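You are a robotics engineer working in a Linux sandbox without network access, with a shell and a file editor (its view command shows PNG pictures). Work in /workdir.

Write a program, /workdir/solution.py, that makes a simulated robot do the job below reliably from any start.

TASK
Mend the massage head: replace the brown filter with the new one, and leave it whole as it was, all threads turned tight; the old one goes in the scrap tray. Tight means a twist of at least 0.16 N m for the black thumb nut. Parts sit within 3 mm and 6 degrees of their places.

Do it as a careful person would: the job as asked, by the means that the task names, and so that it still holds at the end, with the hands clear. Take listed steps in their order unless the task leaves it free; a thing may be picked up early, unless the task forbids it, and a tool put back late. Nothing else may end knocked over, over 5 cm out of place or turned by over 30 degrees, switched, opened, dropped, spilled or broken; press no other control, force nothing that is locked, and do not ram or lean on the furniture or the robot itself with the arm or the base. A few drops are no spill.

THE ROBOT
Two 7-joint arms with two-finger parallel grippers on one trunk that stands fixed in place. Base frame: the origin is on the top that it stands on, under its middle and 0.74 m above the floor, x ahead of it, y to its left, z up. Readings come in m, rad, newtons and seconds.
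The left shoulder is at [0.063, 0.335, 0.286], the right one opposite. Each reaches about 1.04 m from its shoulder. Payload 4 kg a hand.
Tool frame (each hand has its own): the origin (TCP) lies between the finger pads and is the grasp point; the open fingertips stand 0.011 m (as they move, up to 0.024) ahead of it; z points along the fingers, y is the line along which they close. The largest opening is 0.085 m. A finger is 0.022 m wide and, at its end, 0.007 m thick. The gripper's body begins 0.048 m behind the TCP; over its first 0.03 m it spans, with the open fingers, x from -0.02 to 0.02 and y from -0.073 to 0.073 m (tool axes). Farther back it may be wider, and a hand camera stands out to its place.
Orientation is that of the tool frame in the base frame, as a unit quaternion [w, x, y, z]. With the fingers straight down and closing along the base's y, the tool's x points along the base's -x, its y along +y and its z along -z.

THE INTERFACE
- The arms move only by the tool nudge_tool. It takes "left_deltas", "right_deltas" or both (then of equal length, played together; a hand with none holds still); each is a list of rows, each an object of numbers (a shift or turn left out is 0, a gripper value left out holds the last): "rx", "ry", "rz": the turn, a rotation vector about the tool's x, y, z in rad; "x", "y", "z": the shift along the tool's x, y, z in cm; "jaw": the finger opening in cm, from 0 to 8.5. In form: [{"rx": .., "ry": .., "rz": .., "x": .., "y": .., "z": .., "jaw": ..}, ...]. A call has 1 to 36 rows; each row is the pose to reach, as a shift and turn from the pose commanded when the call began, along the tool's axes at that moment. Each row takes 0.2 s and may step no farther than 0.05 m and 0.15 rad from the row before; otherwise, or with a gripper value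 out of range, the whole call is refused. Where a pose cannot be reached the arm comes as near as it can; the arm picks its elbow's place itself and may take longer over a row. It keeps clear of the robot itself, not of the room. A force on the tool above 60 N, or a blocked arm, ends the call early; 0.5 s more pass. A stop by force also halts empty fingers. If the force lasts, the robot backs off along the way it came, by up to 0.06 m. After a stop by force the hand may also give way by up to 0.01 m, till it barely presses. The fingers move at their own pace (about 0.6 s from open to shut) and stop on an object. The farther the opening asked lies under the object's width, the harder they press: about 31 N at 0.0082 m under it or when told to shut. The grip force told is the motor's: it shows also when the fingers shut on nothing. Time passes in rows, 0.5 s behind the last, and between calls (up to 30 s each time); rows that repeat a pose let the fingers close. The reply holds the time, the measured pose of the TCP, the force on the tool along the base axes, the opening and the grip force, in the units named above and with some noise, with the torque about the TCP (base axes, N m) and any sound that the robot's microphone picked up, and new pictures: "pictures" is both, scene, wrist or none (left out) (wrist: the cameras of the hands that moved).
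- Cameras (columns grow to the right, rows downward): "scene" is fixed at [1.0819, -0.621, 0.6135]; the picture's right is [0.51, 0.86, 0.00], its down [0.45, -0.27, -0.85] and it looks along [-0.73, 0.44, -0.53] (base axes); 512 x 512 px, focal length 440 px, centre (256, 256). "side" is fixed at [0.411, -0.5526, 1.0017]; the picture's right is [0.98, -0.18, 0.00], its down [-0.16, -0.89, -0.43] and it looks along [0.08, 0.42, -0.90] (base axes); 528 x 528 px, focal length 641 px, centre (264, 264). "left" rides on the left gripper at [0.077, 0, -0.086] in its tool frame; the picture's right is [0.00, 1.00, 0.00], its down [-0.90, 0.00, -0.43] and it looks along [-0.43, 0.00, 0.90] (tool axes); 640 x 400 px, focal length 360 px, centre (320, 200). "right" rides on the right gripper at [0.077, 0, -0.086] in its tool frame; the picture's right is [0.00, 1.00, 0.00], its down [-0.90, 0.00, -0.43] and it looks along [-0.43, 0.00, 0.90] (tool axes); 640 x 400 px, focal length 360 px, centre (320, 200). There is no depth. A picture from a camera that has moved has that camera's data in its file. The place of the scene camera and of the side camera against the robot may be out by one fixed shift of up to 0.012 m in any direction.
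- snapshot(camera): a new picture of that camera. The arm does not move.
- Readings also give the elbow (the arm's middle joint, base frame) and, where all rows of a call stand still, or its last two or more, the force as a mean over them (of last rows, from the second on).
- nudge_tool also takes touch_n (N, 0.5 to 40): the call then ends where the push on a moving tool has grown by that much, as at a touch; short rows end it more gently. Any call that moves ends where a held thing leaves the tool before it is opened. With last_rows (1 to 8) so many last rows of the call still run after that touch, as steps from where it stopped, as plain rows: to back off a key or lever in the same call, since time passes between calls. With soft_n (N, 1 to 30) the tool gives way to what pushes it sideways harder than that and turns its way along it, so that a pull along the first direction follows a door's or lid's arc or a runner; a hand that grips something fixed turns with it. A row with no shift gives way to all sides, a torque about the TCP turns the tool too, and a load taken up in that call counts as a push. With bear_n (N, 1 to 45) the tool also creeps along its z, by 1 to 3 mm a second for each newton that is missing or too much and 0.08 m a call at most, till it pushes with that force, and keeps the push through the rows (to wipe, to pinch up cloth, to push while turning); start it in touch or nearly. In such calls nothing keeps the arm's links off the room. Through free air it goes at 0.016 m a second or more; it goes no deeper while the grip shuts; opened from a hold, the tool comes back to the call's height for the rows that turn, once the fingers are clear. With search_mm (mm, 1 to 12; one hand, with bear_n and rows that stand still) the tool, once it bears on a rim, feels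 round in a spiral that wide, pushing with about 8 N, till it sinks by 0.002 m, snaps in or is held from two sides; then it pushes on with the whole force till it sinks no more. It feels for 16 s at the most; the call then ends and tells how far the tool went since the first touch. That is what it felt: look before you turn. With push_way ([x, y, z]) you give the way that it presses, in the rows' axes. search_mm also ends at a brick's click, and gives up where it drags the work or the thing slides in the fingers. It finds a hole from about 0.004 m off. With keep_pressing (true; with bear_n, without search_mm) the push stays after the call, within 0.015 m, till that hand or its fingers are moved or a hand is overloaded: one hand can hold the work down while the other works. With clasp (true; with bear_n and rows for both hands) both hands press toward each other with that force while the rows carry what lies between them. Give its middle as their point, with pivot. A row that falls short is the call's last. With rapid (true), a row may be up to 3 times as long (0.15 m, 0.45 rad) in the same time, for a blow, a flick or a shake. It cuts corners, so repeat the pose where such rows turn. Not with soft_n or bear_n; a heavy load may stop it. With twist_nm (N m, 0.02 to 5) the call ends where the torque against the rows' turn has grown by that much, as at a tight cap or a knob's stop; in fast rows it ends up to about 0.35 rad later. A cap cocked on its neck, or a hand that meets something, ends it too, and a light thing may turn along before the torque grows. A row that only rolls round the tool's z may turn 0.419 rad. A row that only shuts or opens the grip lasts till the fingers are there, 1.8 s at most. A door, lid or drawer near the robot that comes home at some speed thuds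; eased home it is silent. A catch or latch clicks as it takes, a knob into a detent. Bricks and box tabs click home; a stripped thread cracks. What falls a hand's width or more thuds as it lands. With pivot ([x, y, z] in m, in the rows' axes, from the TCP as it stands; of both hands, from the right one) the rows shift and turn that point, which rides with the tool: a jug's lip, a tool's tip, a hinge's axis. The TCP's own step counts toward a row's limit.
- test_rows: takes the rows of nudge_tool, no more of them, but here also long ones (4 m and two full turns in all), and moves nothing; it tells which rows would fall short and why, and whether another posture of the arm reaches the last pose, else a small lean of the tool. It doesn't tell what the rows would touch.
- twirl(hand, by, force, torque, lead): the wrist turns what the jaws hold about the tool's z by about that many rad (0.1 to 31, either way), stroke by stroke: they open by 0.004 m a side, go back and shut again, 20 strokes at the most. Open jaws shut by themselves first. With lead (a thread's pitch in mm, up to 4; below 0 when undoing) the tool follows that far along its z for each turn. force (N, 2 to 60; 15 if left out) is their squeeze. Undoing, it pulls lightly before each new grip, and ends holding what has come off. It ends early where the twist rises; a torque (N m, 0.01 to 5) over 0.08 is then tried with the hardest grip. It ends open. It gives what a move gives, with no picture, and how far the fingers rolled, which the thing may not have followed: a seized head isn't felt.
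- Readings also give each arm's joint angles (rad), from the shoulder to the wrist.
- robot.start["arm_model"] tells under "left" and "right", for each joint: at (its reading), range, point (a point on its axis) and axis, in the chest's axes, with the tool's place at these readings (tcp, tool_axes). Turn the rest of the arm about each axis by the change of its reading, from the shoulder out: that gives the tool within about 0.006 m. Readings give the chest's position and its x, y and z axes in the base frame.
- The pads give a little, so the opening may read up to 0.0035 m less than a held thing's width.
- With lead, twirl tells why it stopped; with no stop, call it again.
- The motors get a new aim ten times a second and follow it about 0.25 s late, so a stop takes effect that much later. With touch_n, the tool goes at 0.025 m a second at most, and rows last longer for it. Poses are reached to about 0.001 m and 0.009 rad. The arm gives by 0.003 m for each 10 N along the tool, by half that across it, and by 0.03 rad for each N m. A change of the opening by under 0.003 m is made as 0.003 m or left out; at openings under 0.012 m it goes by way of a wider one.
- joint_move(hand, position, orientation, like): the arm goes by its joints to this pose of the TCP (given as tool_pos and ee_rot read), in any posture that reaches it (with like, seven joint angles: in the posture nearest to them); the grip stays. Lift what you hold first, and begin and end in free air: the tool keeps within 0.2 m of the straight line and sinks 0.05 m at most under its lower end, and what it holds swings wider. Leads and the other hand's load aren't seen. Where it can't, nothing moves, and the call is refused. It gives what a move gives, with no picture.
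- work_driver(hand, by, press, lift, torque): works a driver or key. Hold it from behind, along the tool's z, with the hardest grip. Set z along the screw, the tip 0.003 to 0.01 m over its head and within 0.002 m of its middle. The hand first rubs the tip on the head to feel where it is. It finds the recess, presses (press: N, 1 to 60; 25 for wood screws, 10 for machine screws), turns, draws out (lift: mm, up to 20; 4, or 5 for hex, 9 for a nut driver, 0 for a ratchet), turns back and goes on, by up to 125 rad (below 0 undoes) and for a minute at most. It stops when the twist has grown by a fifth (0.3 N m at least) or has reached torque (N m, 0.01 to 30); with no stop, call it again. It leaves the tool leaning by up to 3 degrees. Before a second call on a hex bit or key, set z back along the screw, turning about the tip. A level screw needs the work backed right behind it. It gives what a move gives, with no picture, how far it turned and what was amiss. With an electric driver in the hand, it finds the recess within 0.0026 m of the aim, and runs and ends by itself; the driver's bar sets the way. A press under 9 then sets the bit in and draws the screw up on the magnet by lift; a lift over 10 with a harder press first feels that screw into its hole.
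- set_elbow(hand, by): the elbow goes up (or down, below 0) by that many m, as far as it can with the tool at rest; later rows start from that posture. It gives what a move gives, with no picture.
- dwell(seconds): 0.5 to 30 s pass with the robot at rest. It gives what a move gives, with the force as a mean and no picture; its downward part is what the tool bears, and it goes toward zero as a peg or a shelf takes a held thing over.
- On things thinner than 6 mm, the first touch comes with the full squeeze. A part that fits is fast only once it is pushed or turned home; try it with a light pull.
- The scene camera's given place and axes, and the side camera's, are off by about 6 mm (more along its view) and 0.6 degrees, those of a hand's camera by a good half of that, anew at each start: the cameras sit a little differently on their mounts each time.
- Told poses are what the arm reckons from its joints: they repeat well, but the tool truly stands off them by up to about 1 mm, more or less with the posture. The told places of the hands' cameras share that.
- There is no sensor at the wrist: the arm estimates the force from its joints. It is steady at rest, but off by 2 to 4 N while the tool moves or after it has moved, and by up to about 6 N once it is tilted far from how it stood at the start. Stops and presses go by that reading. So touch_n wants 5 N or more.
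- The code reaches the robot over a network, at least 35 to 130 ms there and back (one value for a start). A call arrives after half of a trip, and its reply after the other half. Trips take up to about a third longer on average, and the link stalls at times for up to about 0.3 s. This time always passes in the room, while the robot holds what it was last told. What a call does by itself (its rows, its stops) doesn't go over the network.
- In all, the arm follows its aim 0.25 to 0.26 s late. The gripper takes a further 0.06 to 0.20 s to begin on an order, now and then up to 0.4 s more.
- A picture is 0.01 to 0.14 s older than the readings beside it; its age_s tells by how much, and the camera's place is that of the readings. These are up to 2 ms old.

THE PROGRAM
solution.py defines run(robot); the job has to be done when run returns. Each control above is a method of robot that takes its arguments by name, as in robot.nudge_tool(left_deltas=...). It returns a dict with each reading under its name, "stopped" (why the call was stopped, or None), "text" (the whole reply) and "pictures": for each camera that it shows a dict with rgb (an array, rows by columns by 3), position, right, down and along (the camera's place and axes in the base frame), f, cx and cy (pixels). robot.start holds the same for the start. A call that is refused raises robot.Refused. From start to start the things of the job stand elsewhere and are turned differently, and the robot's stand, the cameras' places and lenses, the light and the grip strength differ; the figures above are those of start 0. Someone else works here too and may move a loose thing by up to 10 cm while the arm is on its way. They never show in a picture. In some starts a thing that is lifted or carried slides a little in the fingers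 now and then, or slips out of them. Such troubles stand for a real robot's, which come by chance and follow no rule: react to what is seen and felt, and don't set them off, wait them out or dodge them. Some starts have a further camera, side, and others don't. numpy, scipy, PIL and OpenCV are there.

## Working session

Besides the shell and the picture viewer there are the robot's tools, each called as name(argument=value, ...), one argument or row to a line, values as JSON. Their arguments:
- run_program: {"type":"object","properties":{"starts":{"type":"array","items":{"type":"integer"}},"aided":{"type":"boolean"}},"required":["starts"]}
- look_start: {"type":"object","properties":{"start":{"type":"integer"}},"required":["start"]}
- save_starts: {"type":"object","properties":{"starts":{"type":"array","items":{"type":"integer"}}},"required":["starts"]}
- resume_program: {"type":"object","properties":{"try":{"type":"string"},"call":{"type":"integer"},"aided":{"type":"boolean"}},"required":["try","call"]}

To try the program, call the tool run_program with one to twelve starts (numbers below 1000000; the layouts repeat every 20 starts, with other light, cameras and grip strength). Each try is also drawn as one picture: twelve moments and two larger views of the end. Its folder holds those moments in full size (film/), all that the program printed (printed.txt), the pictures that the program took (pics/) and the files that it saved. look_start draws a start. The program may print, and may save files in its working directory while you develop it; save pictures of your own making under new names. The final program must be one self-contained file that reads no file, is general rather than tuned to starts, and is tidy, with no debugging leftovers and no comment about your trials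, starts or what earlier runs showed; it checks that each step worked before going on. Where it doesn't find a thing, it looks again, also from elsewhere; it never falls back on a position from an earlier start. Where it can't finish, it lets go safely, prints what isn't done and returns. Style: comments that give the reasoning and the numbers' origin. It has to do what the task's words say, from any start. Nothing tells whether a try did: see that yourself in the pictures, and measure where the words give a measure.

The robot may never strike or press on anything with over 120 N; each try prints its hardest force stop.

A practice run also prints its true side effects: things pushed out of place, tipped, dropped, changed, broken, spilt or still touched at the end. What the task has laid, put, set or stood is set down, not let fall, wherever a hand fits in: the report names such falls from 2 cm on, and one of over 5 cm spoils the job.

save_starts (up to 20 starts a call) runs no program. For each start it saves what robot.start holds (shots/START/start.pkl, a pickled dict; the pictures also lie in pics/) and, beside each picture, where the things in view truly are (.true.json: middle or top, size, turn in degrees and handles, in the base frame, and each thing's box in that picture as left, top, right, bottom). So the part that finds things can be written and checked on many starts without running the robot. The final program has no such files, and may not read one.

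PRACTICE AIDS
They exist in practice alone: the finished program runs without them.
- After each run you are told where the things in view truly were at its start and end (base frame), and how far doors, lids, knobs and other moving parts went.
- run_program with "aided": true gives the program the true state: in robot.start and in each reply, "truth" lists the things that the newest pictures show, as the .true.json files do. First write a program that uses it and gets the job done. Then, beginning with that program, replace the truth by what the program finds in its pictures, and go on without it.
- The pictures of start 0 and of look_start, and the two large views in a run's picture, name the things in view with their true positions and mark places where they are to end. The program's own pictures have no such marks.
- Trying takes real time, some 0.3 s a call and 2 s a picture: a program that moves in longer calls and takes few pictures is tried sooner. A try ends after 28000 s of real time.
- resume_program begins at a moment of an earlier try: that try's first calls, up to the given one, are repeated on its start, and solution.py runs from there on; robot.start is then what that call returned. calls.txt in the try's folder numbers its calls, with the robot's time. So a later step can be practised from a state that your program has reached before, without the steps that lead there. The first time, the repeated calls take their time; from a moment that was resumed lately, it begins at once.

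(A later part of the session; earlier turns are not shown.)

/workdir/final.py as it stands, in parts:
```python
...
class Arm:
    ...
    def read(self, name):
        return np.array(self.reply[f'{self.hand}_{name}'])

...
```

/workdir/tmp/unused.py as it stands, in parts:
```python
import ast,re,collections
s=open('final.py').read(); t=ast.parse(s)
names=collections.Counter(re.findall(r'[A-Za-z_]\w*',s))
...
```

```bash
cd /workdir && sed -n 520,1060p solution.py
```

```text
    holds: tuple = ()           # the ways to grip it, best first; see `hold`
    seat: np.ndarray = None     # its place in the housing
    entry: float = 0.           # how far above that place it starts to be guided
    ride: float = 0.            # the height of its origin over what it lies on
    pose: np.ndarray = None
    spot: np.ndarray = None     # the place kept free for laying it aside
    seated: bool = False
    sure: bool = False          # whether `pose` is good to a few mm, or only where to search

    @property
    def body(self):
        return self.shape, self.pose

    @property
    def twins(self):
        """The turns about its upright axis that leave it as it is."""
        return [pose(yaw=yaw) for yaw in np.arange(0, 2 * PI, PI if self.turns[2] else PI / 6)]

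    def spans(self, shift, yaw, rise=0., tilt=0.):
        return np.r_[shift, shift, rise, np.multiply(self.turns, (tilt, tilt, yaw))]

    def squared(self, T):
        """T turned about the axis of a round part, so that jaws along its x or y close level."""
        x, y, z = T[2, :3]
        return T @ turn(0, np.arctan2(x, z) * (1 - self.turns[1]),
                        np.arctan2(y, x) * (1 - self.turns[2]))

    def grips(self, T):
        """Yields (drawback, tool pose on the part, width) for the part at T."""
        ground = carried(T, self.shape.creases[:, 0])[:, 2].min()
        for (place, width, drawback), flip in product(self.holds, (pose(), pose(yaw=PI))):
            plumb = np.arctan2(*(T @ place @ flip)[2, [0, 2]])
            for lean in sorted({0, *wrap(LEANS - plumb).round(6)}, key=abs):
                # A leaning finger ends in its lower corner, which has to stay off the ground.
                corner = PAD * (abs(np.sin(lean)) + abs(np.cos(lean)))
                pads = T @ place @ flip @ pose(z=corner) @ DOWN @ turn(y=lean)
                lowest = ground + 3 * MM + PAD * (abs(pads[2, 0]) + abs(pads[2, 2]))
                grip = inv(T) @ at_height(pads, max(pads[2, 3], lowest)) @ pose(z=PAD - TIP)
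                yield drawback + 12 * tilt_of(grip), grip, width


def hold(height, width, y=0., yaw=0., drawback=0):
    """The fingertips' pose on a part, its width there, and a cost: 1 is as bad as 1 mm off."""
    return pose(0, y * MM, height * MM, yaw), width * MM, drawback


def make_nut(x):
    # The fingertips stay 6 mm over the frame, so the pads cover the whole knob. A nut that has
    # fallen into a gap on its side is taken by its ends.
    flats = [hold(6, KNOB / MM, yaw=k * PI / 6) for k in range(6)]
    ends = pose(0, 3 * MM, 10 * MM) @ turn(x=PI / 2), 20 * MM, 1.5
    return Part('thumb nut', NUT, [(PLAIN, 24, 24)], 14 * MM, (BLACK,), turns=(1, 1, 0),
                holds=(*flats, ends), seat=pose(x * MM, 0, 57 * MM), entry=7 * MM, seated=True)


def make_frame():
    return Part('frame', FRAME, [(PLAIN, 164, 90), (GROUND, 116, 70)], 5 * MM, (PLAIN,),
                holds=(hold(6, 8, y=41), hold(6, 8, y=-41)),
                seat=pose(z=52 * MM), entry=18 * MM, seated=True)


def make_roller(x):
    # The fingertips pass the widest line by 8 mm and stay 6 mm over what the roller lies on.
    # Where it lies close beside something, it is taken near one end, or by both above the axle.
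    across = [hold(-8, 28, y, PI / 2, abs(y) / 4) for y in (0, 24, -24)]
    ends = hold(5 - drawn_back(69 * MM) / MM, 69, drawback=10)
    return Part('roller', ROLLER, [(GREEN, 28, 68)], 0, (GREEN,), turns=(1, 0, 1),
                holds=(*across, ends), ride=14 * MM,
                seat=pose(x * MM, 0, 46.5 * MM), entry=10 * MM, seated=True)


def make_filter(name, colour, seated):
    # By its tab, 3 mm over the pleats: across it, or end to end where the arm needs that.
    # By its sides only if it has landed upside down.
    holds = hold(11, 12, yaw=PI / 2), hold(11, 28, drawback=4), hold(-4, 44, drawback=8)
    return Part(name, FILTER, [(colour, 72, 44), (BLUE, 11, 26)], 12 * MM, (colour, BLUE),
                holds=holds, seat=pose(z=8 * MM), entry=7 * MM, seated=seated)



# ---------------------------------------------------------------------------------------------
# One arm.

class Setback(Exception):
    """A step went wrong in a way that may be mended by doing it again."""


class Stuck(Exception):
    """The job cannot go on."""


class Arm:
    def __init__(self, robot, hand):
        self.robot, self.hand, self.reply = robot, hand, robot.start
        models, chest = robot.start['arm_model'], np.array(robot.start['chest position'])
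        model = models[hand]
        self.zero, self.axes = np.array(model['at']), np.array(model['axis'])
        self.points = model['point'] + chest
        self.home = pose(*(model['tcp'] + chest))
        self.home[:3, :3] = np.transpose(model['tool_axes'])
        self.shoulder = pose(*self.points[0, :2], self.points[1, 2])
        # The robot's upright parts on the table: the feet of both arms, and the pole between.
        self.posts = np.array([m['point'][0] + chest for m in models.values()] + [chest])[:, :2]
        self.aim = self.tool            # rows count from the pose last commanded, so keep it
        self.cramped = False            # whether it has fallen short in its present posture

    def read(self, name):
        return np.array(self.reply[f'{self.hand}_{name}'])

    @property
    def tool(self):
        T = pose(*self.read('tool_pos'))
        T[:3, :3] = Rotation.from_quat(np.roll(self.read('ee_rot'), -1)).as_matrix()
        return T

    def bearing(self, T):
        return np.arctan2(*(T - self.shoulder)[1::-1, 3])

    def wrist(self, T):
        """How far the last joint is from the middle of its range, with the tool at T."""
        return wrap(yaw_of(T) - self.bearing(T))

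    def reaches(self, T, margin=0.):
        """Whether T is in reach and clear of the robot's own posts.

        By the arm's model the upper arm is 0.42 m long, forearm and hand 0.31 m each. The elbow's
        range keeps the wrist 0.245 m from the shoulder; the wrist bends 2.04 rad and turns 3.05.
        """
        # Wrist, TCP, camera and both knuckles, each with the room it needs from a post's axis.
        hand = carried(T, np.array([(0, 0, -0.31), (0, 0, 0), (0.06, 0, -0.09),
                                    (0, 0.04, -0.05), (0, -0.04, -0.05)]))
        room = norm(hand[:, :2] - self.posts[:, None], axis=2) - [0.14, 0.09, 0.11, 0.11, 0.11]
        line = hand[0] - self.shoulder[:3, 3]
        span = norm(line)
        if not 0.255 + margin < span < 0.725 - margin:
            return False
        # With the elbow up, the forearm dips below that line by the law of cosines.
        dip = np.arccos((span ** 2 + 0.31 ** 2 - 0.42 ** 2) / (2 * 0.31 * span))
        forearm = pose(yaw=np.arctan2(*line[1::-1])) @ turn(y=dip - np.arcsin(line[2] / span))
        return (forearm[:3, 0] @ T[:3, 2] > np.cos(1.85) and T[2, 2] < 0
                and abs(self.wrist(T)) < 2.7 and room.min() > margin)

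    def posture(self, T):
        """Joint angles near T with the elbow straight up, which leaves the wrist the most room."""
        sense = self.axes[0, 2]
        angles = np.array([sense * self.bearing(T), 0.5, 0, 1.6, 0, 1.0, sense * self.wrist(T)])
        for _ in range(30):
            link, columns = np.eye(4), []
            for point, axis, angle in zip(self.points, self.axes, angles - self.zero):
                columns.append((carried(link, point), link[:3, :3] @ axis))
                link = link @ pose(*point) @ turn(*axis * angle) @ pose(*-point)
            now = link @ self.home
            J = np.array([[*np.cross(a, now[:3, 3] - p), *0.3 * a] for p, a in columns]).T
            J[:, 2] = 0
            miss = np.r_[T[:3, 3] - now[:3, 3], 0.3 * rotvec_of(T @ inv(now))]
            step = J.T @ np.linalg.solve(J @ J.T + 1e-4 * np.eye(6), miss)
            angles += step / max(1, np.abs(step).max() / 0.4)
        return angles

    def rise(self, bearing, wrist):
        """Draws in above all that stands on the table, then swings round to that bearing."""
        def perch(bearing, wrist):
            return at_height(self.shoulder, 0.42) @ pose(yaw=bearing) @ pose(0.4, yaw=wrist) @ DOWN

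        self.play(self.path([perch(self.bearing(self.aim), self.wrist(self.aim))], 0.04))
        T = perch(bearing, wrist)
        try:
            self.reply = self.robot.joint_move(
                hand=self.hand, position=T[:3, 3].tolist(), like=self.posture(T).tolist(),
                orientation=np.roll(Rotation.from_matrix(T[:3, :3]).as_quat(), 1).tolist())
            self.aim = self.tool if self.reply['stopped'] else T
        except self.robot.Refused:      # then in the posture that the arm has
            for between in np.linspace(self.bearing(self.aim), bearing, 5):
                self.play(self.path([perch(between, self.wrist(self.aim))], 0.04))
        self.cramped = False

    def rows(self, poses):
        steps = [inv(self.aim) @ T for T in poses]
        return [dict(zip(('x', 'y', 'z', 'rx', 'ry', 'rz'),
                         np.r_[100 * step[:3, 3], rotvec_of(step)].tolist())) for step in steps]

    def manages(self, *goals):
        """The robot's own word on a way; unlike `reaches`, it heeds every link of both arms."""
        poses = self.path(goals, 0.04)
        rows = self.rows(poses[::-(len(poses) // 36 + 1)][::-1])
        return 'fall short' not in self.robot.test_rows(**{f'{self.hand}_deltas': rows})['text']

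    def play(self, poses, openings=None, **options):
        """One call through the poses, with openings by row; returns why it stopped, if it did."""
        rows = self.rows(poses)
        for i, opening in (openings or {}).items():
            rows[i]['jaw'] = 100 * float(min(opening, WIDEST))
        self.reply = self.robot.nudge_tool(**{f'{self.hand}_deltas': rows}, **options)
        miss = inv(poses[-1]) @ self.tool
        stopped = self.reply['stopped']
        if 'bear_n' in options and not stopped:
            # The press leaves the commanded pose deeper than the tool, by some 0.4 mm a newton.
            self.aim = at_height(poses[-1], self.tool[2, 3] - 0.4 * MM * options['bear_n'])
        elif stopped or norm(miss[:3, 3]) > 5 * MM or norm(rotvec_of(miss)) > 0.05:
            self.cramped |= not stopped
            self.aim, stopped = self.tool, stopped or 'the arm fell short'
        else:
            self.aim = poses[-1]
        return stopped

    def path(self, goals, step):
        """Rows along straight lines; the wrist turns through its middle, never past its ends."""
        poses = [self.aim]
        for goal in goals:
            start = poses[-1]
            spin = self.wrist(goal) + self.bearing(goal) - self.wrist(start) - self.bearing(start)
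            lean = rotvec_of(inv(start) @ pose(yaw=-spin) @ goal)
            shift = goal[:3, 3] - start[:3, 3]
            count = int(max(norm(shift) / step, (abs(spin) + norm(lean)) / 0.14)) + 1
            for share in np.arange(1, count + 1) / count:
                poses.append(pose(yaw=share * spin) @ start @ turn(*share * lean))
                poses[-1][:3, 3] = start[:3, 3] + share * shift
        return poses[1:]

    def move(self, *goals, opening=None, step=0.04):
        """Moves through free air; meeting anything there is a setback."""
        poses = self.path(goals, step)
        for first in range(0, len(poses), 36):
            stopped = self.play(poses[first:first + 36], opening and {0: opening})
            if stopped:
                raise Setback(stopped)

    def jaws(self, opening):
        self.play([self.aim], {0: opening})

    def rolled(self, goal, step, rise=0.):
        """Rows to a goal that differs by a turn about the fingers, over which the tool rises."""
        angle = self.wrist(self.aim) - self.wrist(goal)
        count = int(abs(angle) / step) + 1
        # The first row takes up any other offset, as only a plain roll may turn this fast.
        return [raised(goal, -left * rise) @ pose(yaw=-left * angle)
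                for left in np.linspace(1, 0, count + 1)]



# ---------------------------------------------------------------------------------------------
# What is where, kept up to date with the working hand's camera.

BOARD_TOP = 8 * MM
TRAVEL = 0.135              # TCP height at which a held part passes 1 cm over the whole head
CLOSE = 0.19                # the camera's height over a thing for a close look: 0.6 mm a pixel
SURE = 0.55                 # the least share of matching edges that a true pose has
CERTAIN = 0.78              # the greatest share that a false pose reaches
CAMERA = pose(0.077, 0, -0.086)     # in the tool frame, from the robot's description
REST = {'left': 0.2, 'right': -1.0}     # bearings at which an idle arm is out of the other's way


class Bench:
    def __init__(self, robot):
        self.robot = robot
        self.arm = None
        self.mount = np.eye(4)
        # The part in the hand, the tool's pose on it, and its width between the pads.
        self.held = self.grip = self.width = None
        self.slid = False               # whether that part may have shifted in the fingers
        self.misses = []                # tool poses that have failed since the last good grip
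        self.overview = []
        self.board = Part('board', BOARD, [(BLUE, 520, 220)], BOARD_TOP)
        self.housing = Part('massage head', HOUSING, [(PLAIN, 164, 90)], 45 * MM)
        self.tray = Part('scrap tray', TRAY, [(PLAIN, 106, 82)], 20 * MM)
        self.nuts = [make_nut(x) for x in (-70, 70)]
        self.frame = make_frame()
        self.rollers = [make_roller(x) for x in (-24, 24)]
        self.old = make_filter('brown filter', BROWN, True)
        self.new = make_filter('new filter', PLAIN, False)
        self.parts = [self.board, self.housing, self.tray, *self.nuts, self.frame, *self.rollers,
                      self.old, self.new]
        for part in self.parts:
            part.pose, part.sure = part.seat if part.seated else np.eye(4), part.seated

    def group(self, part):
        """The part and what moves with it."""
        return [part] + [p for p in self.parts if p.seated and part is self.housing]

    def bodies(self, part, T):
        return moved(T @ inv(part.pose), [p.body for p in self.group(part)])

    def others(self, part):
        return [p.body for p in self.parts if p not in self.group(part)
                and p.sure and (self.housing.sure or not p.seated)]

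    def note(self, part, T):
        for member, (_, place) in zip(self.group(part), self.bodies(part, T)):
            member.pose = place
        part.sure = True

    def resting(self, part, T):
        """T made level and brought down onto the board or the table."""
        over_board = (np.abs((inv(self.board.pose) @ T)[:2, 3]) < BOARD.high[:2]).all()
        return pose(*T[:2, 3], BOARD_TOP * over_board + part.ride, yaw_of(T))

    def possible(self, part, T):
        """Whether the part can be at T: not where its like is, in another thing or in the table."""
        bulk = carried(T, part.shape.bulk)
        return (bulk[:, 2] > -2 * MM).all() and all(
            shape.holds(carried(inv(place), bulk)).sum() <= 0.03 * len(bulk)
            and (shape is not part.shape or apart(T, place) > 0.015)
            for shape, place in self.others(part) if shape is not BOARD)

    # Looking.

    def picture(self):
        arm = self.arm
        view = View(self.robot.snapshot(camera=arm.hand)['pictures'][arm.hand], self.mount)
        view.mask_fingers(arm.tool, arm.read('grip_width'))
        if self.held:
            self.held.pose = arm.tool @ inv(self.grip)
        return view

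    def fly(self, T, opening=None):
        """Goes up, across and down to T; with a part so slowly that it would land upright."""
        arm = self.arm
        arm.move(at_height(arm.aim, max(arm.aim[2, 3], TRAVEL)), at_height(T, max(T[2, 3], TRAVEL)),
                 T, opening=opening, step=0.02 if self.held else 0.04)

    def viewpoint(self, target, height, heading):
        """The tool pose from which the camera, aslant by 25 degrees, has the target mid-picture."""
        T = pose(*target[:3, 3], heading) @ pose(0.42 * height, 0, height) @ DOWN @ inv(CAMERA)
        return at_height(T, max(T[2, 3], TRAVEL))

    def look_at(self, target, height, earlier=()):
        """A picture from as near that viewpoint as the arm gets, and away from earlier views."""
        arm, options = self.arm, []
        for wrist in np.linspace(-2.4, 2.4, 13):
            ideal = self.viewpoint(target, height, arm.bearing(target) + wrist)
            for x, y in product(np.linspace(-0.24, 0.24, 13), repeat=2):
                T = ideal @ pose(x, y)
                effort = abs(arm.wrist(T) - arm.wrist(arm.aim)) + 0.5 * abs(arm.wrist(T))
                repeats = sum(apart(T @ CAMERA, view.camera) < 0.1 for view in earlier)
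                options.append((np.hypot(x, y) + 0.015 * effort + repeats, T))
        options.sort(key=lambda option: option[0])
        T = next((T for _, T in options if arm.reaches(T, 0.015)), None)
        if T is None:
            raise Setback('there is no view of that place within reach')
        self.fly(T, None if self.held else WIDEST)
        return self.picture()

    def fit(self, view, part, T, spans, fine_spans=0, about=None):
        """The part's best pose within the spans of T, and the share of edges that confirm it."""
        about = level(T) if about is None else about
        others = self.others(part)
        rough = sweep(view, self.bodies(part, T), others, about, spans)
        fine, share, _ = refine([view], self.bodies(part, rough @ T), others, rough @ about,
                                np.add(spans, fine_spans))
        return fine @ rough @ T, share

    def confirm(self, view, part, shift=8 * MM, yaw=0.06):
        """Corrects the pose of a part that should be about where it was."""
        T, share = self.fit(view, part, part.pose, part.spans(shift, yaw))
        # Edges still match after a slide along them, so a fair match must have no better rival.
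        for spans in ((0.05, MM), (MM, 0.05)) if SURE < share < CERTAIN else ():
            rival, more = self.fit(view, part, T, (*spans, 0, 0, 0, 0), part.spans(MM, 0.03))
            if more > share + 0.05 and apart(rival, T) > 4 * MM and self.possible(part, rival):
                share = 0
        part.sure = share > SURE
        if not part.sure:
            raise Setback(f'the {part.name} is not where it was expected')
        self.note(part, T)

    def detect(self, views, part, middle, reach):
        """The pose, if any, at which wide views show the part lying flat: by colour, then edges."""
        top = pose(*middle[:2, 3], BOARD_TOP + part.ride + part.face)
        found, best = [], 0.8 * SURE    # a hint is enough, as a close look follows
        for view in views:
            for T in lookalikes([view], part.pattern, top, reach):
                if best < CERTAIN and self.in_sight(view, part, self.resting(part, T)):
                    T, share = self.fit(view, part, self.resting(part, T), part.spans(0.016, 0.15),
                                        part.spans(0, 0, 5 * MM))
                    flat = self.resting(part, T)
                    if (share > best and abs(flat[2, 3] - T[2, 3]) < 0.015
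                            and self.in_sight(view, part, flat) and self.possible(part, flat)):
                        found, best = [flat], share
        return found

    def in_sight(self, view, part, T):
        """Whether enough of the part would show to judge by; a free one shows 40 to 80 %."""
        points, _ = view.edges([(part.shape, T)], self.others(part))
        return len(points) > 0.3 * len(part.shape.creases)

    def recognise(self, views, part, middle, reach):
        """The best (share of edges, pose) in close views for a part that may lie in any way."""
        others, best = self.others(part), (0, middle)
        guesses = [self.fit(view, part, middle, part.spans(0.012, 0.1))[0] for view in views]
        if part.paints:
            taken = [carried(T, shape.middle) for shape, T in others if shape is part.shape]
            guesses += hunt(views, part.shape, part.paints, middle, reach, taken)
        for T in guesses:
            motion, share, _ = refine(views, self.bodies(part, T), others, T,
                                      part.spans(4 * MM, 0.1, 4 * MM, 0.1))
            T = part.squared(motion @ T)
            if (share > best[0] and self.possible(part, T)
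                    and sum(self.in_sight(view, part, T) for view in views) > 1
                    and (not part.paints or self.painted(views, part, T))):
                best = share, T
        return best

    def painted(self, views, part, T):
        """Whether the thing at T has the part's main colour; only that tells the filters apart."""
        bulk = part.shape.bulk[part.shape.solids[0].holds(part.shape.bulk)]
        shares = np.max([sample(view.colours, view.project(carried(T, bulk))).mean(0)
                         for view in views], 0)
        # Grey walls may hide more than half of it, but nothing brown stands in the way.
        return shares[part.paints[0]] > 0.3 and (part is not self.new or shares[BROWN] < 0.15)

    def examine(self, part, middle, reach):
        """Looks for the part round `middle` from two sides, or from more while in doubt."""
        views, share = [self.look_at(middle, CLOSE)], 0
        while share < CERTAIN and len(views) < 3 + (share > SURE):
            views.append(self.look_at(middle, CLOSE, views))
            share, T = self.recognise(views, part, middle, reach)
            middle = T if share > SURE else middle
        flat = self.resting(part, T)
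        if share > SURE and np.abs(carried(T - flat, part.shape.creases[:, 0])).max() < 3 * MM:
            self.note(part, flat)
        elif share > (SURE + CERTAIN) / 2:  # among so many free poses a false one matches better
            self.note(part, T)
        return part.sure

    def leads(self, part):
        """Yields (pose, reach) of places worth a close look, as more and wider views show them."""
        last, views = self.resting(part, part.pose), []
        for height, reach in ((0.3, 0.16), (0.3, 0.25), (0.4, 0.4), (0.4, 0.5)):
            views.append(self.look_at(last, height, views))
            yield from product(self.detect(views[-1:], part, last, reach), [0.02])
            if len(views) == 1:         # it may have tumbled, or fallen onto or into something
                yield raised(last, 0.03), 0.1
        yield from product(self.detect(self.scan(), part, self.board.pose, 0.45), [0.02])
        for T in lookalikes(views + self.overview, part.pattern, raised(last, part.face), 0.5):
            if self.possible(part, self.resting(part, T)):
                yield self.resting(part, T), 0.04
        if part.holds:
            yield from ((raised(base.pose, 0.02), 0.08) for base in (self.housing, self.tray))

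    def find(self, part):
        """Makes sure of a part's pose."""
        if not (part.sure or any(self.examine(part, *lead) for lead in self.leads(part))):
            raise Stuck(f'the {part.name} cannot be found')

    # Getting to know the bench.

    def scan(self):
        """Three overlapping pictures along the board."""
        self.overview = [self.look_at(self.board.pose @ pose(x), 0.35) for x in (0, 0.18, -0.18)]
        return self.overview

    def choose_arm(self):
        """Finds the board, gives the work to the arm that suits it and parks the other."""
        arms = [Arm(self.robot, hand) for hand in REST]
        cameras = self.robot.start['pictures']
        views = [View(picture) for picture in cameras.values()]
        for bearings in (None, (0.2, -1.0), (-0.6, -0.4), (0.4, 0.4)):
            if bearings:                # not in sight yet: clear the view and look round
                for arm, bearing in zip(arms, bearings):
                    arm.rise(bearing, 0.)
                views = [View(self.robot.snapshot(camera=name)['pictures'][name])
                         for name in cameras]
            found = lookalikes(views, self.board.pattern, pose(0.4, 0, BOARD_TOP), 0.75)
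            if found:
                break
        else:
            raise Stuck('the board cannot be found')
        self.board.pose = at_height(found[0], 0)
        # An upright hand works from 0.25 to 0.7 m from its shoulder; the middle suits it best.
        self.arm, idle = sorted(arms, key=lambda arm: abs(apart(arm.shoulder, found[0]) - 0.45))
        idle.rise(REST[idle.hand], np.clip(idle.wrist(idle.aim), -2.4, 2.4))
        self.arm.rise(self.arm.bearing(found[0]), 0.)

    def survey(self):
        """Finds the things on the board."""
        board, head = self.board, self.housing
        found = self.detect(self.scan(), head, board.pose, 0.3)
        while not found:
            if len(self.overview) > 5:
                raise Stuck('the massage head cannot be found')
            self.overview.append(self.look_at(board.pose, 0.4, self.overview))
            found = self.detect(self.overview[-1:], head, board.pose, 0.4)
        self.note(head, *found)
        self.calibrate()
        for view in self.overview:
            view.camera = view.told @ self.mount
        found = lookalikes(self.overview, board.pattern, raised(board.pose, BOARD_TOP), 0.45)
        T, spans = at_height([*found, board.pose][0], 0), board.spans(0.02, 0.06)
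        for view in self.overview:
            T = self.fit(view, board, T, spans)[0]
        self.note(board, refine(self.overview, [(BOARD, T)], [], T, spans)[0] @ T)
        for part in (self.tray, self.new):
            part.pose, part.sure = board.pose, False
            for T in self.detect(self.overview, part, board.pose, 0.4):
                self.note(part, T)
            self.find(part)
        self.new.sure = False           # it may lie aslant over the board's edge

    def calibrate(self):
        """Learns how the hand camera truly sits, from four views of the head all round it."""
        head, views, places = self.housing, [], []
        for wrist, aside in ((-PI / 2, 0), (0, 0.05), (0, -0.05), (PI / 2, 0)):
            heading = self.arm.bearing(head.pose) + wrist
            self.fly(self.viewpoint(self.frame.pose, 0.17, heading) @ pose(y=aside))
            views.append(self.picture())
            places.append(self.fit(views[-1], head, head.pose, head.spans(0.014, 0.02, 5 * MM))[0])
        # A camera shifted by d on its mount shows the head shifted by -d along the camera's axes.
        A = np.vstack([np.c_[np.eye(3, 2), -view.camera[:3, :3]] for view in views])
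        b = np.concatenate([raised(T, -BOARD_TOP)[:3, 3] for T in places])
        x, y, *shift = np.linalg.lstsq(A, b, rcond=None)[0]
        for view in views:
            view.camera = view.camera @ pose(*shift)
        T = pose(x, y, BOARD_TOP, yaw_of(places[0]))
        motion, share, rest = refine(views, self.bodies(head, T), [], T, head.spans(5 * MM, 0.05),
                                     [3 * MM] * 3 + [0.006] * 3)
        if share < SURE:
            raise Setback('the views of the massage head disagree')
        self.mount = self.mount @ pose(*shift) @ rest
        self.note(head, motion @ T)

# ---------------------------------------------------------------------------------------------
# The job.

GAP = 12 * MM               # by which the jaws open wider than a part; more would meet the walls
STEEP = 0.9                 # rad: leaning farther, the hand would set its camera on the table
PITCH = 1 * MM              # of the M6 studs
THREAD = 6 * MM             # how far a nut travels on its stud
STROKE = 5 * PI / 3         # ten of the nut's twelve flats, and inside the last joint's range
PRESS = 9                   # N on a nut; without it the loose housing turns along
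SNUG = 0.1                  # N m: twice what a freely running nut reads at most
TIGHT = 1.5 * 0.16          # N m: what the task asks for, and the error of a reading on top
CLASH = 100                 # the cost of a clash, above that of any lean or detour
TRAY_FLOOR = pose(z=4 * MM)
# Where a seat is tried, as distance and direction: a honeycomb about as fine as the parts' play.
PROBES = [(0, 0), *((distance * MM, first + k * PI / 3)
                    for distance, first in ((1.3, 0), (2.25, PI / 6)) for k in (0, 3, 1, 4, 2, 5))]


def hover(tool):
    """The pose at travel height from which the tool goes along its fingers to `tool`."""
    return tool @ pose(z=max(TRAVEL - tool[2, 3], 0.03) / tool[2, 2])
```

```bash
cd /workdir && sed -n 1060,1580p solution.py
```

```text
def cheapest(options):
    return min(options, key=lambda option: option[0])


class Job(Bench):

    # Choosing grips and places.

    def trouble(self, part, T, grip, width, margin=0.):
        """What speaks against that grip on the part at T: a lean, a clash, or the arm's reach."""
        tool = T @ grip
        if tilt_of(tool) > STEEP or not all(self.arm.reaches(there, margin)
                                            for there in (tool, hover(tool))):
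            return np.inf
        # A finger from its tip up, in mm: half its width, its thickness, how far on from the TCP.
        slabs = [(11, 7, 23), (8, 13, 13), (20, 19, -15), (15, 32, -19), (20, 48, -48)]
        fingers = MM * np.array([(a * x, side * (b * y + (width + GAP) / 2 / MM), z)
                                 for (x, y, z), side in product(slabs, (-1, 1))
                                 for a, b in product((-1, -0.3, 0.3, 1), (0, 0.3, 0.7, 1))])
        camera = CAMERA[:3, 3] + list(product((-0.02, 0.02), repeat=3))
        points = carried(tool, np.r_[fingers - [0, 0, drawn_back(width)], camera])
        rays = points[:, None] - RAY[:, None] * tool[:3, 2]
        clashes = sum(OBSTACLES.get(shape, shape).hides(carried(inv(place), rays)).sum()
                      for shape, place in [(part.shape, T), *self.others(part)])
        return 10 * tilt_of(tool) + CLASH * (clashes > 0) + 3 * clashes

    def best_turn(self, part, goal, grip, width, start):
        """(cost, turn) of the best pose that equals `goal`, coming from the tool pose `start`."""
        wrist = self.arm.wrist
        return cheapest((self.trouble(part, goal @ twin, grip, width)
                         + 0.3 * abs(wrist(goal @ twin @ grip) - wrist(start))
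                         + 2 * bool(i and part.turns[2]), twin)     # rather as it was
                        for i, twin in enumerate(part.twins))

    def way_in(self, part, grip, width):
        """(trouble, tool pose) of a grip; where it is cramped, off centre, less deep or askew.

        The closing pads turn a loose part square to themselves.
        """
        options, yaws = [], (0,) if part.seated else (0, 0.4, -0.4)
        depths = (0,) if width > 0.05 else (0, -5)      # wide open fingers are short already
        for yaw, z, y in product(yaws, depths, (0, 4, -4)):
            tool = part.pose @ grip @ pose(0, y * MM, z * MM)
            tips = pose(*carried(tool, np.array([0, 0, TIP - PAD])))
            tool = tips @ pose(yaw=yaw) @ inv(tips) @ tool
            repeats = sum(apart(tool, miss) < 3 * MM and abs(tool[:, 1] @ miss[:, 1]) > 0.98
                          for miss in self.misses if not part.seated)
            cost = self.trouble(part, part.pose, inv(part.pose) @ tool, width) + CLASH * repeats
            options.append((cost + abs(y) + abs(z) + 25 * abs(yaw), tool))
            if not CLASH <= cost < np.inf:
                break
        return cheapest(options)

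    def best_grip(self, part, goal):
        best = (np.inf,)
        for drawback, grip, width in part.grips(part.pose):
            if drawback < best[0]:
                cost, tool = self.way_in(part, grip, width)
                cost += drawback + 0.3 * abs(self.arm.wrist(tool))
                if cost < best[0]:      # a grip that fails at the goal can be changed on the way
                    cost += min(CLASH / 2, self.best_turn(part, goal, grip, width, tool)[0])
                best = cheapest([best, (cost, grip, width)])
        if best[0] == np.inf:
            raise Stuck(f'the {part.name} lies where the hand cannot grip it')
        return best[1:]

    def places(self, part):
        """Yields the bare places for the part, best first: near the head, and on the board."""
        cell, board = 4 * MM, self.board.pose
        points, colours = plan(self.overview, raised(board, BOARD_TOP), 0.45, cell)

        def outside(T, half):
            local = carried(inv(level(T)), points)
            return (np.abs(local[..., :2]) - half[:2]).max(-1)

        def filled(mask, half):
            return cv2.blur(np.float32(mask), tuple(2 * np.ceil(half[::-1] / cell).astype(int) + 1))

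        edge = outside(board, BOARD.high)
        bare = colours[..., GROUND] > 0.5
        free = outside(self.housing.pose, np.array([0.011, 0.071])) > 0.012     # its spout
        for other in self.parts:
            gap = 0.02 if other.holds else 0.012    # a finger must fit in beside a loose part
            if not other.seated and other not in (part, self.board):
                free &= outside(other.pose, other.shape.high) > gap
            if other.spot is not None:
                free &= outside(other.spot, other.shape.high) > gap
        way, options = norm(points - (self.housing.pose @ part.seat)[:3, 3], axis=2), []
        for quarter in (0, 1):
            half = np.roll(part.shape.high[:2], quarter)
            # A long part may jut out over the board's edge a little. From the table's edge, which
            # shows as the end of the wood's colour, it keeps 5 cm away, or 2 cm at a pinch.
            on_board = filled(edge < 0, 0.6 * half + 0.01) > 0.999
            brink = 1 - filled(bare | (edge < 0.01), half + 0.05)
            on_table = (filled(edge > 0, half + 0.018) > 0.999) & (brink < 0.12)
            usable = (on_board | on_table) & (filled(free, half) > 0.999) & (
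                filled(bare, half + 0.01) > 0.93)
            costs = way + (0.08 + 3 * brink) * on_table + 0.08 * quarter
            yaw = yaw_of(part.pose) + wrap(yaw_of(board) + quarter * PI / 2 - yaw_of(part.pose), PI)
            options += [(cost, *point, yaw) for cost, point in zip(costs[usable], points[usable])]
        for _, *place in sorted(options):
            yield self.resting(part, pose(*place))

    def room(self, part, T):
        """The share of its grips in which an upright hand could set the part down at T."""
        return self.possible(part, T) and np.mean(
            [self.trouble(part, T, grip, width, 0.01) < 1
             for cost, grip, width in part.grips(T) if cost < 1])

    def reserve(self, part):
        """Keeps a place free for the part; failing that, asks for less and looks from elsewhere."""
        for wanted in (0.4, 0, 0, 0):
            for T in self.places(part):
                if self.room(part, T) > wanted:
                    part.spot = T
                    return
            self.overview.append(self.look_at(self.housing.pose, 0.4, self.overview))
        raise Stuck(f'there is no free place for the {part.name}')

    # Picking up and setting down.

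    def approach(self, tool):
        """Goes over `tool` and, away from the head, quickly down to 3 cm short of it."""
        near_head = apart(tool, self.housing.pose) < 0.12 + 0.08 * (self.held is self.frame)
        self.fly(hover(tool))
        if not near_head:
            self.arm.move(tool @ pose(z=-0.03))

    def dropped(self):
        """Whether the jaws have shut farther than their pads' give of 3.5 mm explains."""
        return self.held and self.arm.read('grip_width') < self.width - 4 * MM

    def feel(self, goal):
        """Creeps toward the goal until it touches something."""
        self.arm.play(self.arm.path([goal], 4 * MM)[:36], touch_n=6)
        if self.dropped():
            raise Setback(f'the {self.held.name} slipped out')

    def settle(self, goal, enough):
        """Feels its way to the goal. A stop above `enough` may be noise, so it must repeat."""
        for _ in range(4):
            before = self.arm.tool[2, 3]
            self.feel(goal)
            if self.arm.tool[2, 3] < enough or before - self.arm.tool[2, 3] < 1.5 * MM:
                break
        return self.arm.tool[2, 3] < enough

    def close_on(self, part, tool, width):
        self.approach(tool)
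        if self.settle(tool, tool[2, 3] + 2.5 * MM):
            self.arm.jaws(0)
            if abs(self.arm.read('grip_width') - width) < 3.5 * MM:
                self.misses.clear()
                return
        self.misses.append(tool)
        (self.housing if part.seated else part).sure = False
        self.let_go(width)
        raise Setback(f'the fingers missed the {part.name}')

    def let_go(self, width):
        self.arm.jaws(max(width + GAP, self.arm.read('grip_width')))
        if self.held:
            self.note(self.held, self.arm.tool @ inv(self.grip))
        self.held = None
        self.arm.move(self.arm.aim @ pose(z=-0.01), hover(self.arm.aim), step=0.02)

    def lift(self, part, grip, width):
        """Raises the gripped part, slowly for the 2 cm in which it may still be guided."""
        arm, start = self.arm, self.arm.aim
        force = min(arm.read('force')[2], 2)    # the reading's offset; more than that is a push
        # The pads have centred the part between them; along them it stays where it was.
        x, _, z = (inv(part.pose @ grip) @ arm.tool @ pose(z=TIP))[:3, 3]
        arm.move(raised(start, 6 * MM), step=3 * MM)
        # A part that drags the head along pulls with 8 N; a free one reads 3 N at most.
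        if force - arm.read('force')[2] > 5.5:
            arm.move(start, step=3 * MM)
            raise Setback(f'the {part.name} does not come free')
        self.held, self.grip, self.width = part, grip @ pose(x, 0, z - TIP), width
        part.seated = self.slid = False
        arm.move(raised(start, 0.02), step=5 * MM)
        # A part that lay aslant hangs lower until the hand has turned it level.
        sag = 2 * np.abs(part.pose[2, :2]) @ part.shape.high[:2]
        arm.move(at_height(start, hover(start)[2, 3] + sag), step=0.02)

    def take(self, part, goal):
        """Picks the part up so that it can be brought to the goal."""
        if self.held is part:
            return
        anchor = self.housing if part.seated else part
        self.find(anchor)
        grip, width = self.best_grip(part, goal)
        self.fly(hover(part.pose @ grip), width + GAP)
        self.confirm(self.picture(), anchor)
        self.close_on(part, self.way_in(part, grip, width)[1], width)
        self.lift(part, grip, width)

    def carry(self, goal):
        """Brings the held part over the goal and sees there how it sits in the fingers.

        Returns that view and the part's turn against the goal.
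        """
        part, arm = self.held, self.arm
        cost, twin = self.best_turn(part, goal, self.grip, self.width, arm.aim)
        if cost == np.inf or cost > CLASH and tilt_of(self.grip) > 0.1:
            self.turn_over(part)
            raise Setback(f'the {part.name} needs another grip')
        self.fly(hover(goal @ twin @ self.grip))
        if self.dropped():
            raise Setback(f'the {part.name} slipped out')
        view, pads = self.picture(), arm.tool @ pose(z=TIP - 6 * MM)
        play = (0, 0.5 * MM, 0, 0, 0, 0.005 * part.turns[2])    # what the pads themselves allow
        T, share = self.fit(view, part, part.pose, (MM, 0, 0, 0, 0, 0), play, pads)
        self.slid |= norm((T - part.pose)[:3, 3]) > 2 * MM or share <= SURE
        # It can slide and swing between the pads; so free a fit gains 0.1 even if it has not.
        other, more = self.fit(view, part, part.pose, (0.03, 0, 0.01, 0, 0.3, 0), play, pads)
        ends = part.shape.low, part.shape.high
        if more > max(SURE, share + 0.15) and norm(carried(other - T, ends)) > 3 * MM:
            T, share, self.slid = other, more, True
        if share > SURE:
            part.pose, self.grip = T, inv(T) @ arm.tool
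        return view, twin

    def lower(self, goal):
        """Sets the held part down at the goal; tells whether it got all the way."""
        tool = goal @ self.grip
        self.approach(tool)
        return self.settle(raised(tool, -8 * MM), tool[2, 3] + 5 * MM)

    def insert(self, goal):
        """Like `lower`, for a seat that leaves the part only about 1 mm of play.

        A part that lands on the rim is lifted and tried a little aside, since rubbing it about
        would drag the loose housing along.
        """
        arm, entry = self.arm, self.held.entry
        self.approach(goal @ self.grip)
        for distance, angle in PROBES:
            tool = goal @ self.grip @ pose(distance * np.cos(angle), distance * np.sin(angle))
            self.feel(raised(tool, entry + 3 * MM))
            # Friction in the joints leaves the tool up to 1 mm off: correct for what is read.
            wanted, now = (at_height(level(T @ inv(self.grip)), 0) for T in (tool, arm.tool))
            if self.settle(wanted @ inv(now) @ raised(tool, -8 * MM), tool[2, 3] + 2.5 * MM):
                return True
            if abs(arm.tool[2, 3] - tool[2, 3] - entry) > 3 * MM:   # not the rim that stops it
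                break
        return False

    def park(self, part):
        """Lays the part aside."""
        self.find(self.housing if part.seated else part)
        if part.spot is None or not self.room(part, part.spot):
            self.reserve(part)
        self.take(part, part.spot)
        _, twin = self.carry(part.spot)
        if not self.lower(part.spot @ twin) and not self.slid:
            self.reserve(part)
            raise Setback(f'something lies where the {part.name} was to go')
        self.let_go(self.width)
        self.note(part, self.resting(part, part.pose))
        self.confirm(self.picture(), part)

    def turn_over(self, part):
        """Sets the held part down as nearly upright as the hand can turn it."""
        arm, best = self.arm, (np.inf,)
        lean = np.clip(np.arctan2(self.grip[2, 0], -self.grip[2, 2]), -0.95 * STEEP, 0.95 * STEEP)
        for spot in islice(self.places(part), 0, None, 25):
            for twin in part.twins:
                T = (pose(yaw=yaw_of(spot @ twin) + yaw_of(self.grip)) @ DOWN @ turn(y=lean)
                     @ inv(self.grip))
                points = carried(T, part.shape.creases[:, 0])
                T[:3, 3] += spot[:3, 3] - [*points.mean(0)[:2], points[:, 2].min() + part.ride]
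                swing = abs(arm.wrist(T @ self.grip) - arm.wrist(arm.aim))
                # For the next grip the hand will need as much room on the opposite side.
                opposite = spot @ pose(yaw=PI) @ inv(spot) @ T
                now, then = (self.trouble(part, at, self.grip, self.width, 0.02)
                             for at in (T, opposite))
                cost, tool = now + min(then, CLASH / 2) + swing, T @ self.grip
                if cost < best[0] and arm.manages(hover(tool), tool):
                    best = cost, T
            if best[0] < CLASH / 2:
                break
        if best[0] == np.inf:
            raise Stuck(f'there is no room to turn the {part.name} over')
        self.lower(best[1])
        self.let_go(self.width)
        part.sure = False

    def scrap(self, part):
        """Lays the part in the middle of the tray."""
        tray = self.tray
        self.find(tray)
        self.take(part, tray.pose @ TRAY_FLOOR)
        view, twin = self.carry(tray.pose @ TRAY_FLOOR)
        self.confirm(view, tray)
        if not self.lower(tray.pose @ TRAY_FLOOR @ twin) and not self.slid:
            tray.sure = False
            raise Setback(f'the {part.name} does not reach the floor of the tray')
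        self.let_go(self.width)
        self.note(part, at_height(level(part.pose), (tray.pose @ TRAY_FLOOR)[2, 3]))
        self.check_place(part, tray, TRAY_FLOOR, 0.02)

    def seat(self, part):
        """Puts the part in its place in the housing; a nut sinks to where its thread begins."""
        seat = raised(part.seat, THREAD * (part in self.nuts))
        place, width, _ = part.holds[0]
        for last in (False, False, True):
            self.find(self.housing)
            self.take(part, self.housing.pose @ seat)
            proper = (tilt_of(self.grip) < 0.1 and self.width == width
                      and norm(self.grip[:2, 3]) < norm(place[:2, 3]) + 5 * MM)
            if last or proper and not self.slid:
                view, twin = self.carry(self.housing.pose @ seat)
                if last or not self.slid:
                    break
            self.park(part)             # to grip it afresh, upright and in its middle
        self.confirm(view, self.housing)
        if not self.insert(self.housing.pose @ seat @ twin):
            self.slid = True
            raise Setback(f'the {part.name} does not go in')
        self.let_go(self.width)
        self.note(part, self.housing.pose @ seat @ twin)
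        self.check_place(part, self.housing, seat, 3 * MM)
        part.seated = True

    def check_place(self, part, base, place, tolerance):
        """Sees that the part lies at its place on the base."""
        view = self.picture()
        self.confirm(view, base)
        self.confirm(view, part, 4 * MM)
        if apart(part.pose, base.pose @ place) > tolerance:
            part.sure = False
            raise Setback(f'the {part.name} lies askew')

    # The nuts.

    def on_nut(self, nut, wrist):
        """The tool's pose on a seated nut with the last joint at that angle."""
        return (pose(*nut.pose[:3, 3], self.arm.bearing(nut.pose) + wrist) @ nut.holds[0][0]
                @ DOWN @ pose(z=-TIP))

    def grip_nut(self, nut, wrist):
        self.find(self.housing)
        self.fly(hover(self.on_nut(nut, wrist)), KNOB + GAP)
        view = self.picture()
        self.confirm(view, self.housing)
        nut.seated = nut.sure = self.fit(view, nut, nut.pose, nut.spans(4 * MM, 0))[1] > SURE
        if not nut.seated:
            raise Setback('the thumb nut is not on its stud')
        self.close_on(nut, self.on_nut(nut, wrist), KNOB)

    def regrip_nut(self, nut, wrist, opening):
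        """Opens, turns back to that angle of the wrist and shuts again."""
        arm, goal = self.arm, self.on_nut(nut, wrist)
        poses = [arm.aim, *arm.rolled(goal, 0.25), goal]
        stopped = arm.play(poses, {0: KNOB + GAP, len(poses) - 1: opening})
        if stopped or abs(arm.read('grip_width') - KNOB) > 3.5 * MM:
            raise Setback(stopped or 'the fingers lost the thumb nut')

    def lift_of(self, nut):
        return nut.pose[2, 3] - (self.housing.pose @ nut.seat)[2, 3]

    def spin(self, nut, sense):
        """One quick stroke on a loose nut, up (1) or down (-1) along its thread."""
        # A light grip lets the pads slide, so that the stroke doesn't drag the housing about.
        self.regrip_nut(nut, -sense * STROKE / 2, KNOB - 4.5 * MM)
        rise = sense * PITCH * STROKE / (2 * PI)
        nut.pose = raised(nut.pose, rise)
        stopped = self.arm.play(self.arm.rolled(self.on_nut(nut, sense * STROKE / 2), 0.25, rise))
        if stopped:
            raise Setback(stopped)

    def wrench(self, angle, step, **options):
        """Turns the gripped nut slowly, clockwise above 0, and presses the housing down by it."""
        return self.arm.play(self.arm.rolled(self.arm.aim @ pose(yaw=angle), step),
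                             bear_n=PRESS, **options)

    def twist_let_go(self):
        """Opens the jaws and returns the clockwise twist that they held, in N m.

        The arm's torque reading is off after any move but steady at rest, so its change counts.
        """
        arm, held = self.arm, self.arm.read('moment')[2]
        arm.jaws(KNOB + GAP)
        twist = held - arm.read('moment')[2]
        # Only in free air does it show how deep the press has left the commanded pose.
        arm.move(raised(arm.aim, 7 * MM))
        arm.aim = at_height(arm.aim, arm.tool[2, 3])
        return twist

    def unscrew(self, nut):
        """Turns the nut off its stud and lays it aside."""
        if nut.seated:
            self.grip_nut(nut, -STROKE / 2)
            # Its clamping ends within half of this slow turn; under a press it could jump.
            stopped = self.arm.play(self.arm.rolled(self.arm.aim @ pose(yaw=-0.6), 0.08))
            if stopped or self.twist_let_go() < -SNUG:
                raise Setback('the thumb nut has not come loose')
            self.spin(nut, 1)
            while self.lift_of(nut) < THREAD - PITCH / 2:
                self.spin(nut, 1)
            nut.pose = raised(self.housing.pose @ nut.seat, THREAD)
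            self.regrip_nut(nut, -STROKE / 2, 0)
            self.arm.play(self.arm.rolled(self.on_nut(nut, 0), 0.25))
            self.lift(nut, inv(nut.pose) @ self.on_nut(nut, 0), KNOB)
        self.park(nut)

    def screw_on(self, nut):
        """Sets the nut on its stud, runs it down and turns it until it holds the twist wanted."""
        if not nut.seated:
            self.seat(nut)
        self.grip_nut(nut, STROKE / 2)
        while self.lift_of(nut) > 1.7 * PITCH:      # no quick stroke may reach the frame
            self.spin(nut, -1)
        nut.pose, wrist, twists = self.housing.pose @ nut.seat, -PI, [0]
        while min(twists[-2:]) < TIGHT:             # twice in a row, so that it is no fluke
            if len(twists) > 24:
                raise Setback('the thumb nut does not get tight')
            wrist = wrist if wrist > (-1 if twists[-1] < SNUG else -2.4) else 1.7
            self.regrip_nut(nut, wrist, 0)
            # A stop by twist comes late and lets the arm relax, so it only finds the seat.
            # From there each 0.1 rad adds about 0.05 N m.
            if twists[-1] >= SNUG or self.wrench(wrist + 1.7, 0.1, twist_nm=TIGHT):
                self.wrench(0.1, 0.04)
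            wrist = self.arm.wrist(self.arm.tool)
            # Fingers that have slid down onto the frame feel its friction as well.
            rubbing = self.arm.tool[2, 3] < self.on_nut(nut, 0)[2, 3] - 4 * MM
            twists.append(min(self.twist_let_go(), SNUG if rubbing else np.inf))
        self.let_go(KNOB)
        # Seen aslant, a nut that stood 3 mm too high would seem 2 mm off its stud.
        self.check_place(nut, self.housing, nut.seat, 2 * MM)

    # The whole of it.

    def prepare(self):
        self.survey()
        for part in (self.frame, *self.rollers, *self.nuts):    # the largest has the first choice
            self.reserve(part)

    def inspect(self):
        """A last look at the old filter in the tray and at all that shows of the head."""
        if not self.old.sure:
            self.scrap(self.old)
        self.find(self.tray)
        self.look_at(self.tray.pose, CLOSE)
        self.check_place(self.old, self.tray, TRAY_FLOOR, 0.02)
        self.find(self.housing)
        self.look_at(self.frame.pose, CLOSE)
        for part in (self.frame, *self.rollers, *self.nuts):
            self.check_place(part, self.housing, part.seat, 3 * MM)

    def steps(self):
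        """Rows of: what the step does in words, its method and that method's arguments."""
        nuts, rollers = list(enumerate(self.nuts, 1)), list(enumerate(self.rollers, 1))
        return [('find the things', self.prepare),
                *((f'unscrew nut {k}', self.unscrew, nut) for k, nut in nuts),
                ('take off the frame', self.park, self.frame),
                *((f'take out roller {k}', self.park, roller) for k, roller in rollers),
                ('lay the brown filter in the tray', self.scrap, self.old),
                ('put in the new filter', self.seat, self.new),
                *((f'put back roller {k}', self.seat, roller) for k, roller in rollers),
                ('put back the frame', self.seat, self.frame),
                *((f'screw nut {k} on tight', self.screw_on, nut) for k, nut in nuts),
                ('check the result', self.inspect)]

    def recover(self):
        """Gets the hand clear after a setback, and notes a part that it has lost."""
        arm = self.arm
        if self.dropped():
            self.held.pose, self.held.sure, self.held = arm.tool @ inv(self.grip), False, None
        if not self.held and arm.read('grasp_force') > 5:
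            arm.jaws(arm.read('grip_width') + GAP)
        if arm.aim[2, 3] < TRAVEL - 5 * MM:
            arm.play(arm.path([at_height(arm.aim, TRAVEL)], 0.01))
        if arm.cramped:
            arm.rise(arm.bearing(self.board.pose), 0.)

    def attempt(self, step, *arguments):
        for _ in range(8):
            try:
                return step(*arguments)
            except (Setback, self.robot.Refused) as setback:
                reason = str(setback).rstrip('.')
                print(f'Setback: {reason}.')
                self.recover()
        raise Stuck(reason)

    def withdraw(self):
        """Sets down what is still held, at its spot or else right below, and lifts the hand."""
        arm, errors = self.arm, (Stuck, Setback, self.robot.Refused)
        with suppress(*errors):
            if self.held:
                self.park(self.held)
        with suppress(*errors):
            self.recover()
            if self.held:
                arm.move(at_height(arm.aim, TRAVEL))
                self.settle(at_height(arm.aim, TIP), TIP + 2 * MM)
                self.let_go(self.width)
            arm.move(at_height(arm.aim, 0.3))


def run(robot):
    job = Job(robot)
    steps = job.steps()
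    try:
        job.choose_arm()
        while steps:
            job.attempt(*steps[0][1:])
            steps.pop(0)
        print('Done: the new filter is in, both nuts are tight and the old filter is in the tray.')
    except (Stuck, robot.Refused) as reason:
        print(f'Stopped: {reason}. Not done: {", ".join(step[0] for step in steps)}.')
    finally:
        if job.arm:
            job.withdraw()
```

```bash
cd /workdir && cat > mkfinal.py <<'EOF'
import glob, re
text = '\n\n\n'.join(open(f).read().strip('\n') for f in sorted(glob.glob('src/[1-7]0_*.py'))) + '\n'
text = re.sub(r'\n{4,}', '\n\n\n', text)
open('solution.py', 'w').write(text)
open('final.py', 'w').write(text)
EOF
python3 mkfinal.py && python3 -m py_compile solution.py && wc solution.py && grep -n -i -E 'open\(|truth|debug|imwrite|pickle|start [0-9]|trial' solution.py; grep -n 'print(' solution.py; grep -n -B3 '^# ----' solution.py | head -50
```

```text
 1576 10262 78735 solution.py
1544:                print(f'Setback: {reason}.')
1571:        print('Done: the new filter is in, both nuts are tight and the old filter is in the tray.')
1573:        print(f'Stopped: {reason}. Not done: {", ".join(step[0] for step in steps)}.')
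25-norm = np.linalg.norm
26-
27-
28:# ---------------------------------------------------------------------------------------------
--
84-DOWN = turn(x=PI)           # fingers straight down, the camera on the side of the heading
85-
86-
87:# ---------------------------------------------------------------------------------------------
--
209-             HOUSING: Shape(Box(16, 142, 12, 28), *HOUSING.solids)}
210-
211-
212:# ---------------------------------------------------------------------------------------------
--
502-        yield T @ pose(*-shape.middle)
503-
504-
505:# ---------------------------------------------------------------------------------------------
--
597-                holds=holds, seat=pose(z=8 * MM), entry=7 * MM, seated=seated)
598-
599-
600:# ---------------------------------------------------------------------------------------------
--
756-                for left in np.linspace(1, 0, count + 1)]
757-
758-
759:# ---------------------------------------------------------------------------------------------
--
1036-        self.note(head, motion @ T)
1037-
1038-
1039:# ---------------------------------------------------------------------------------------------
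```

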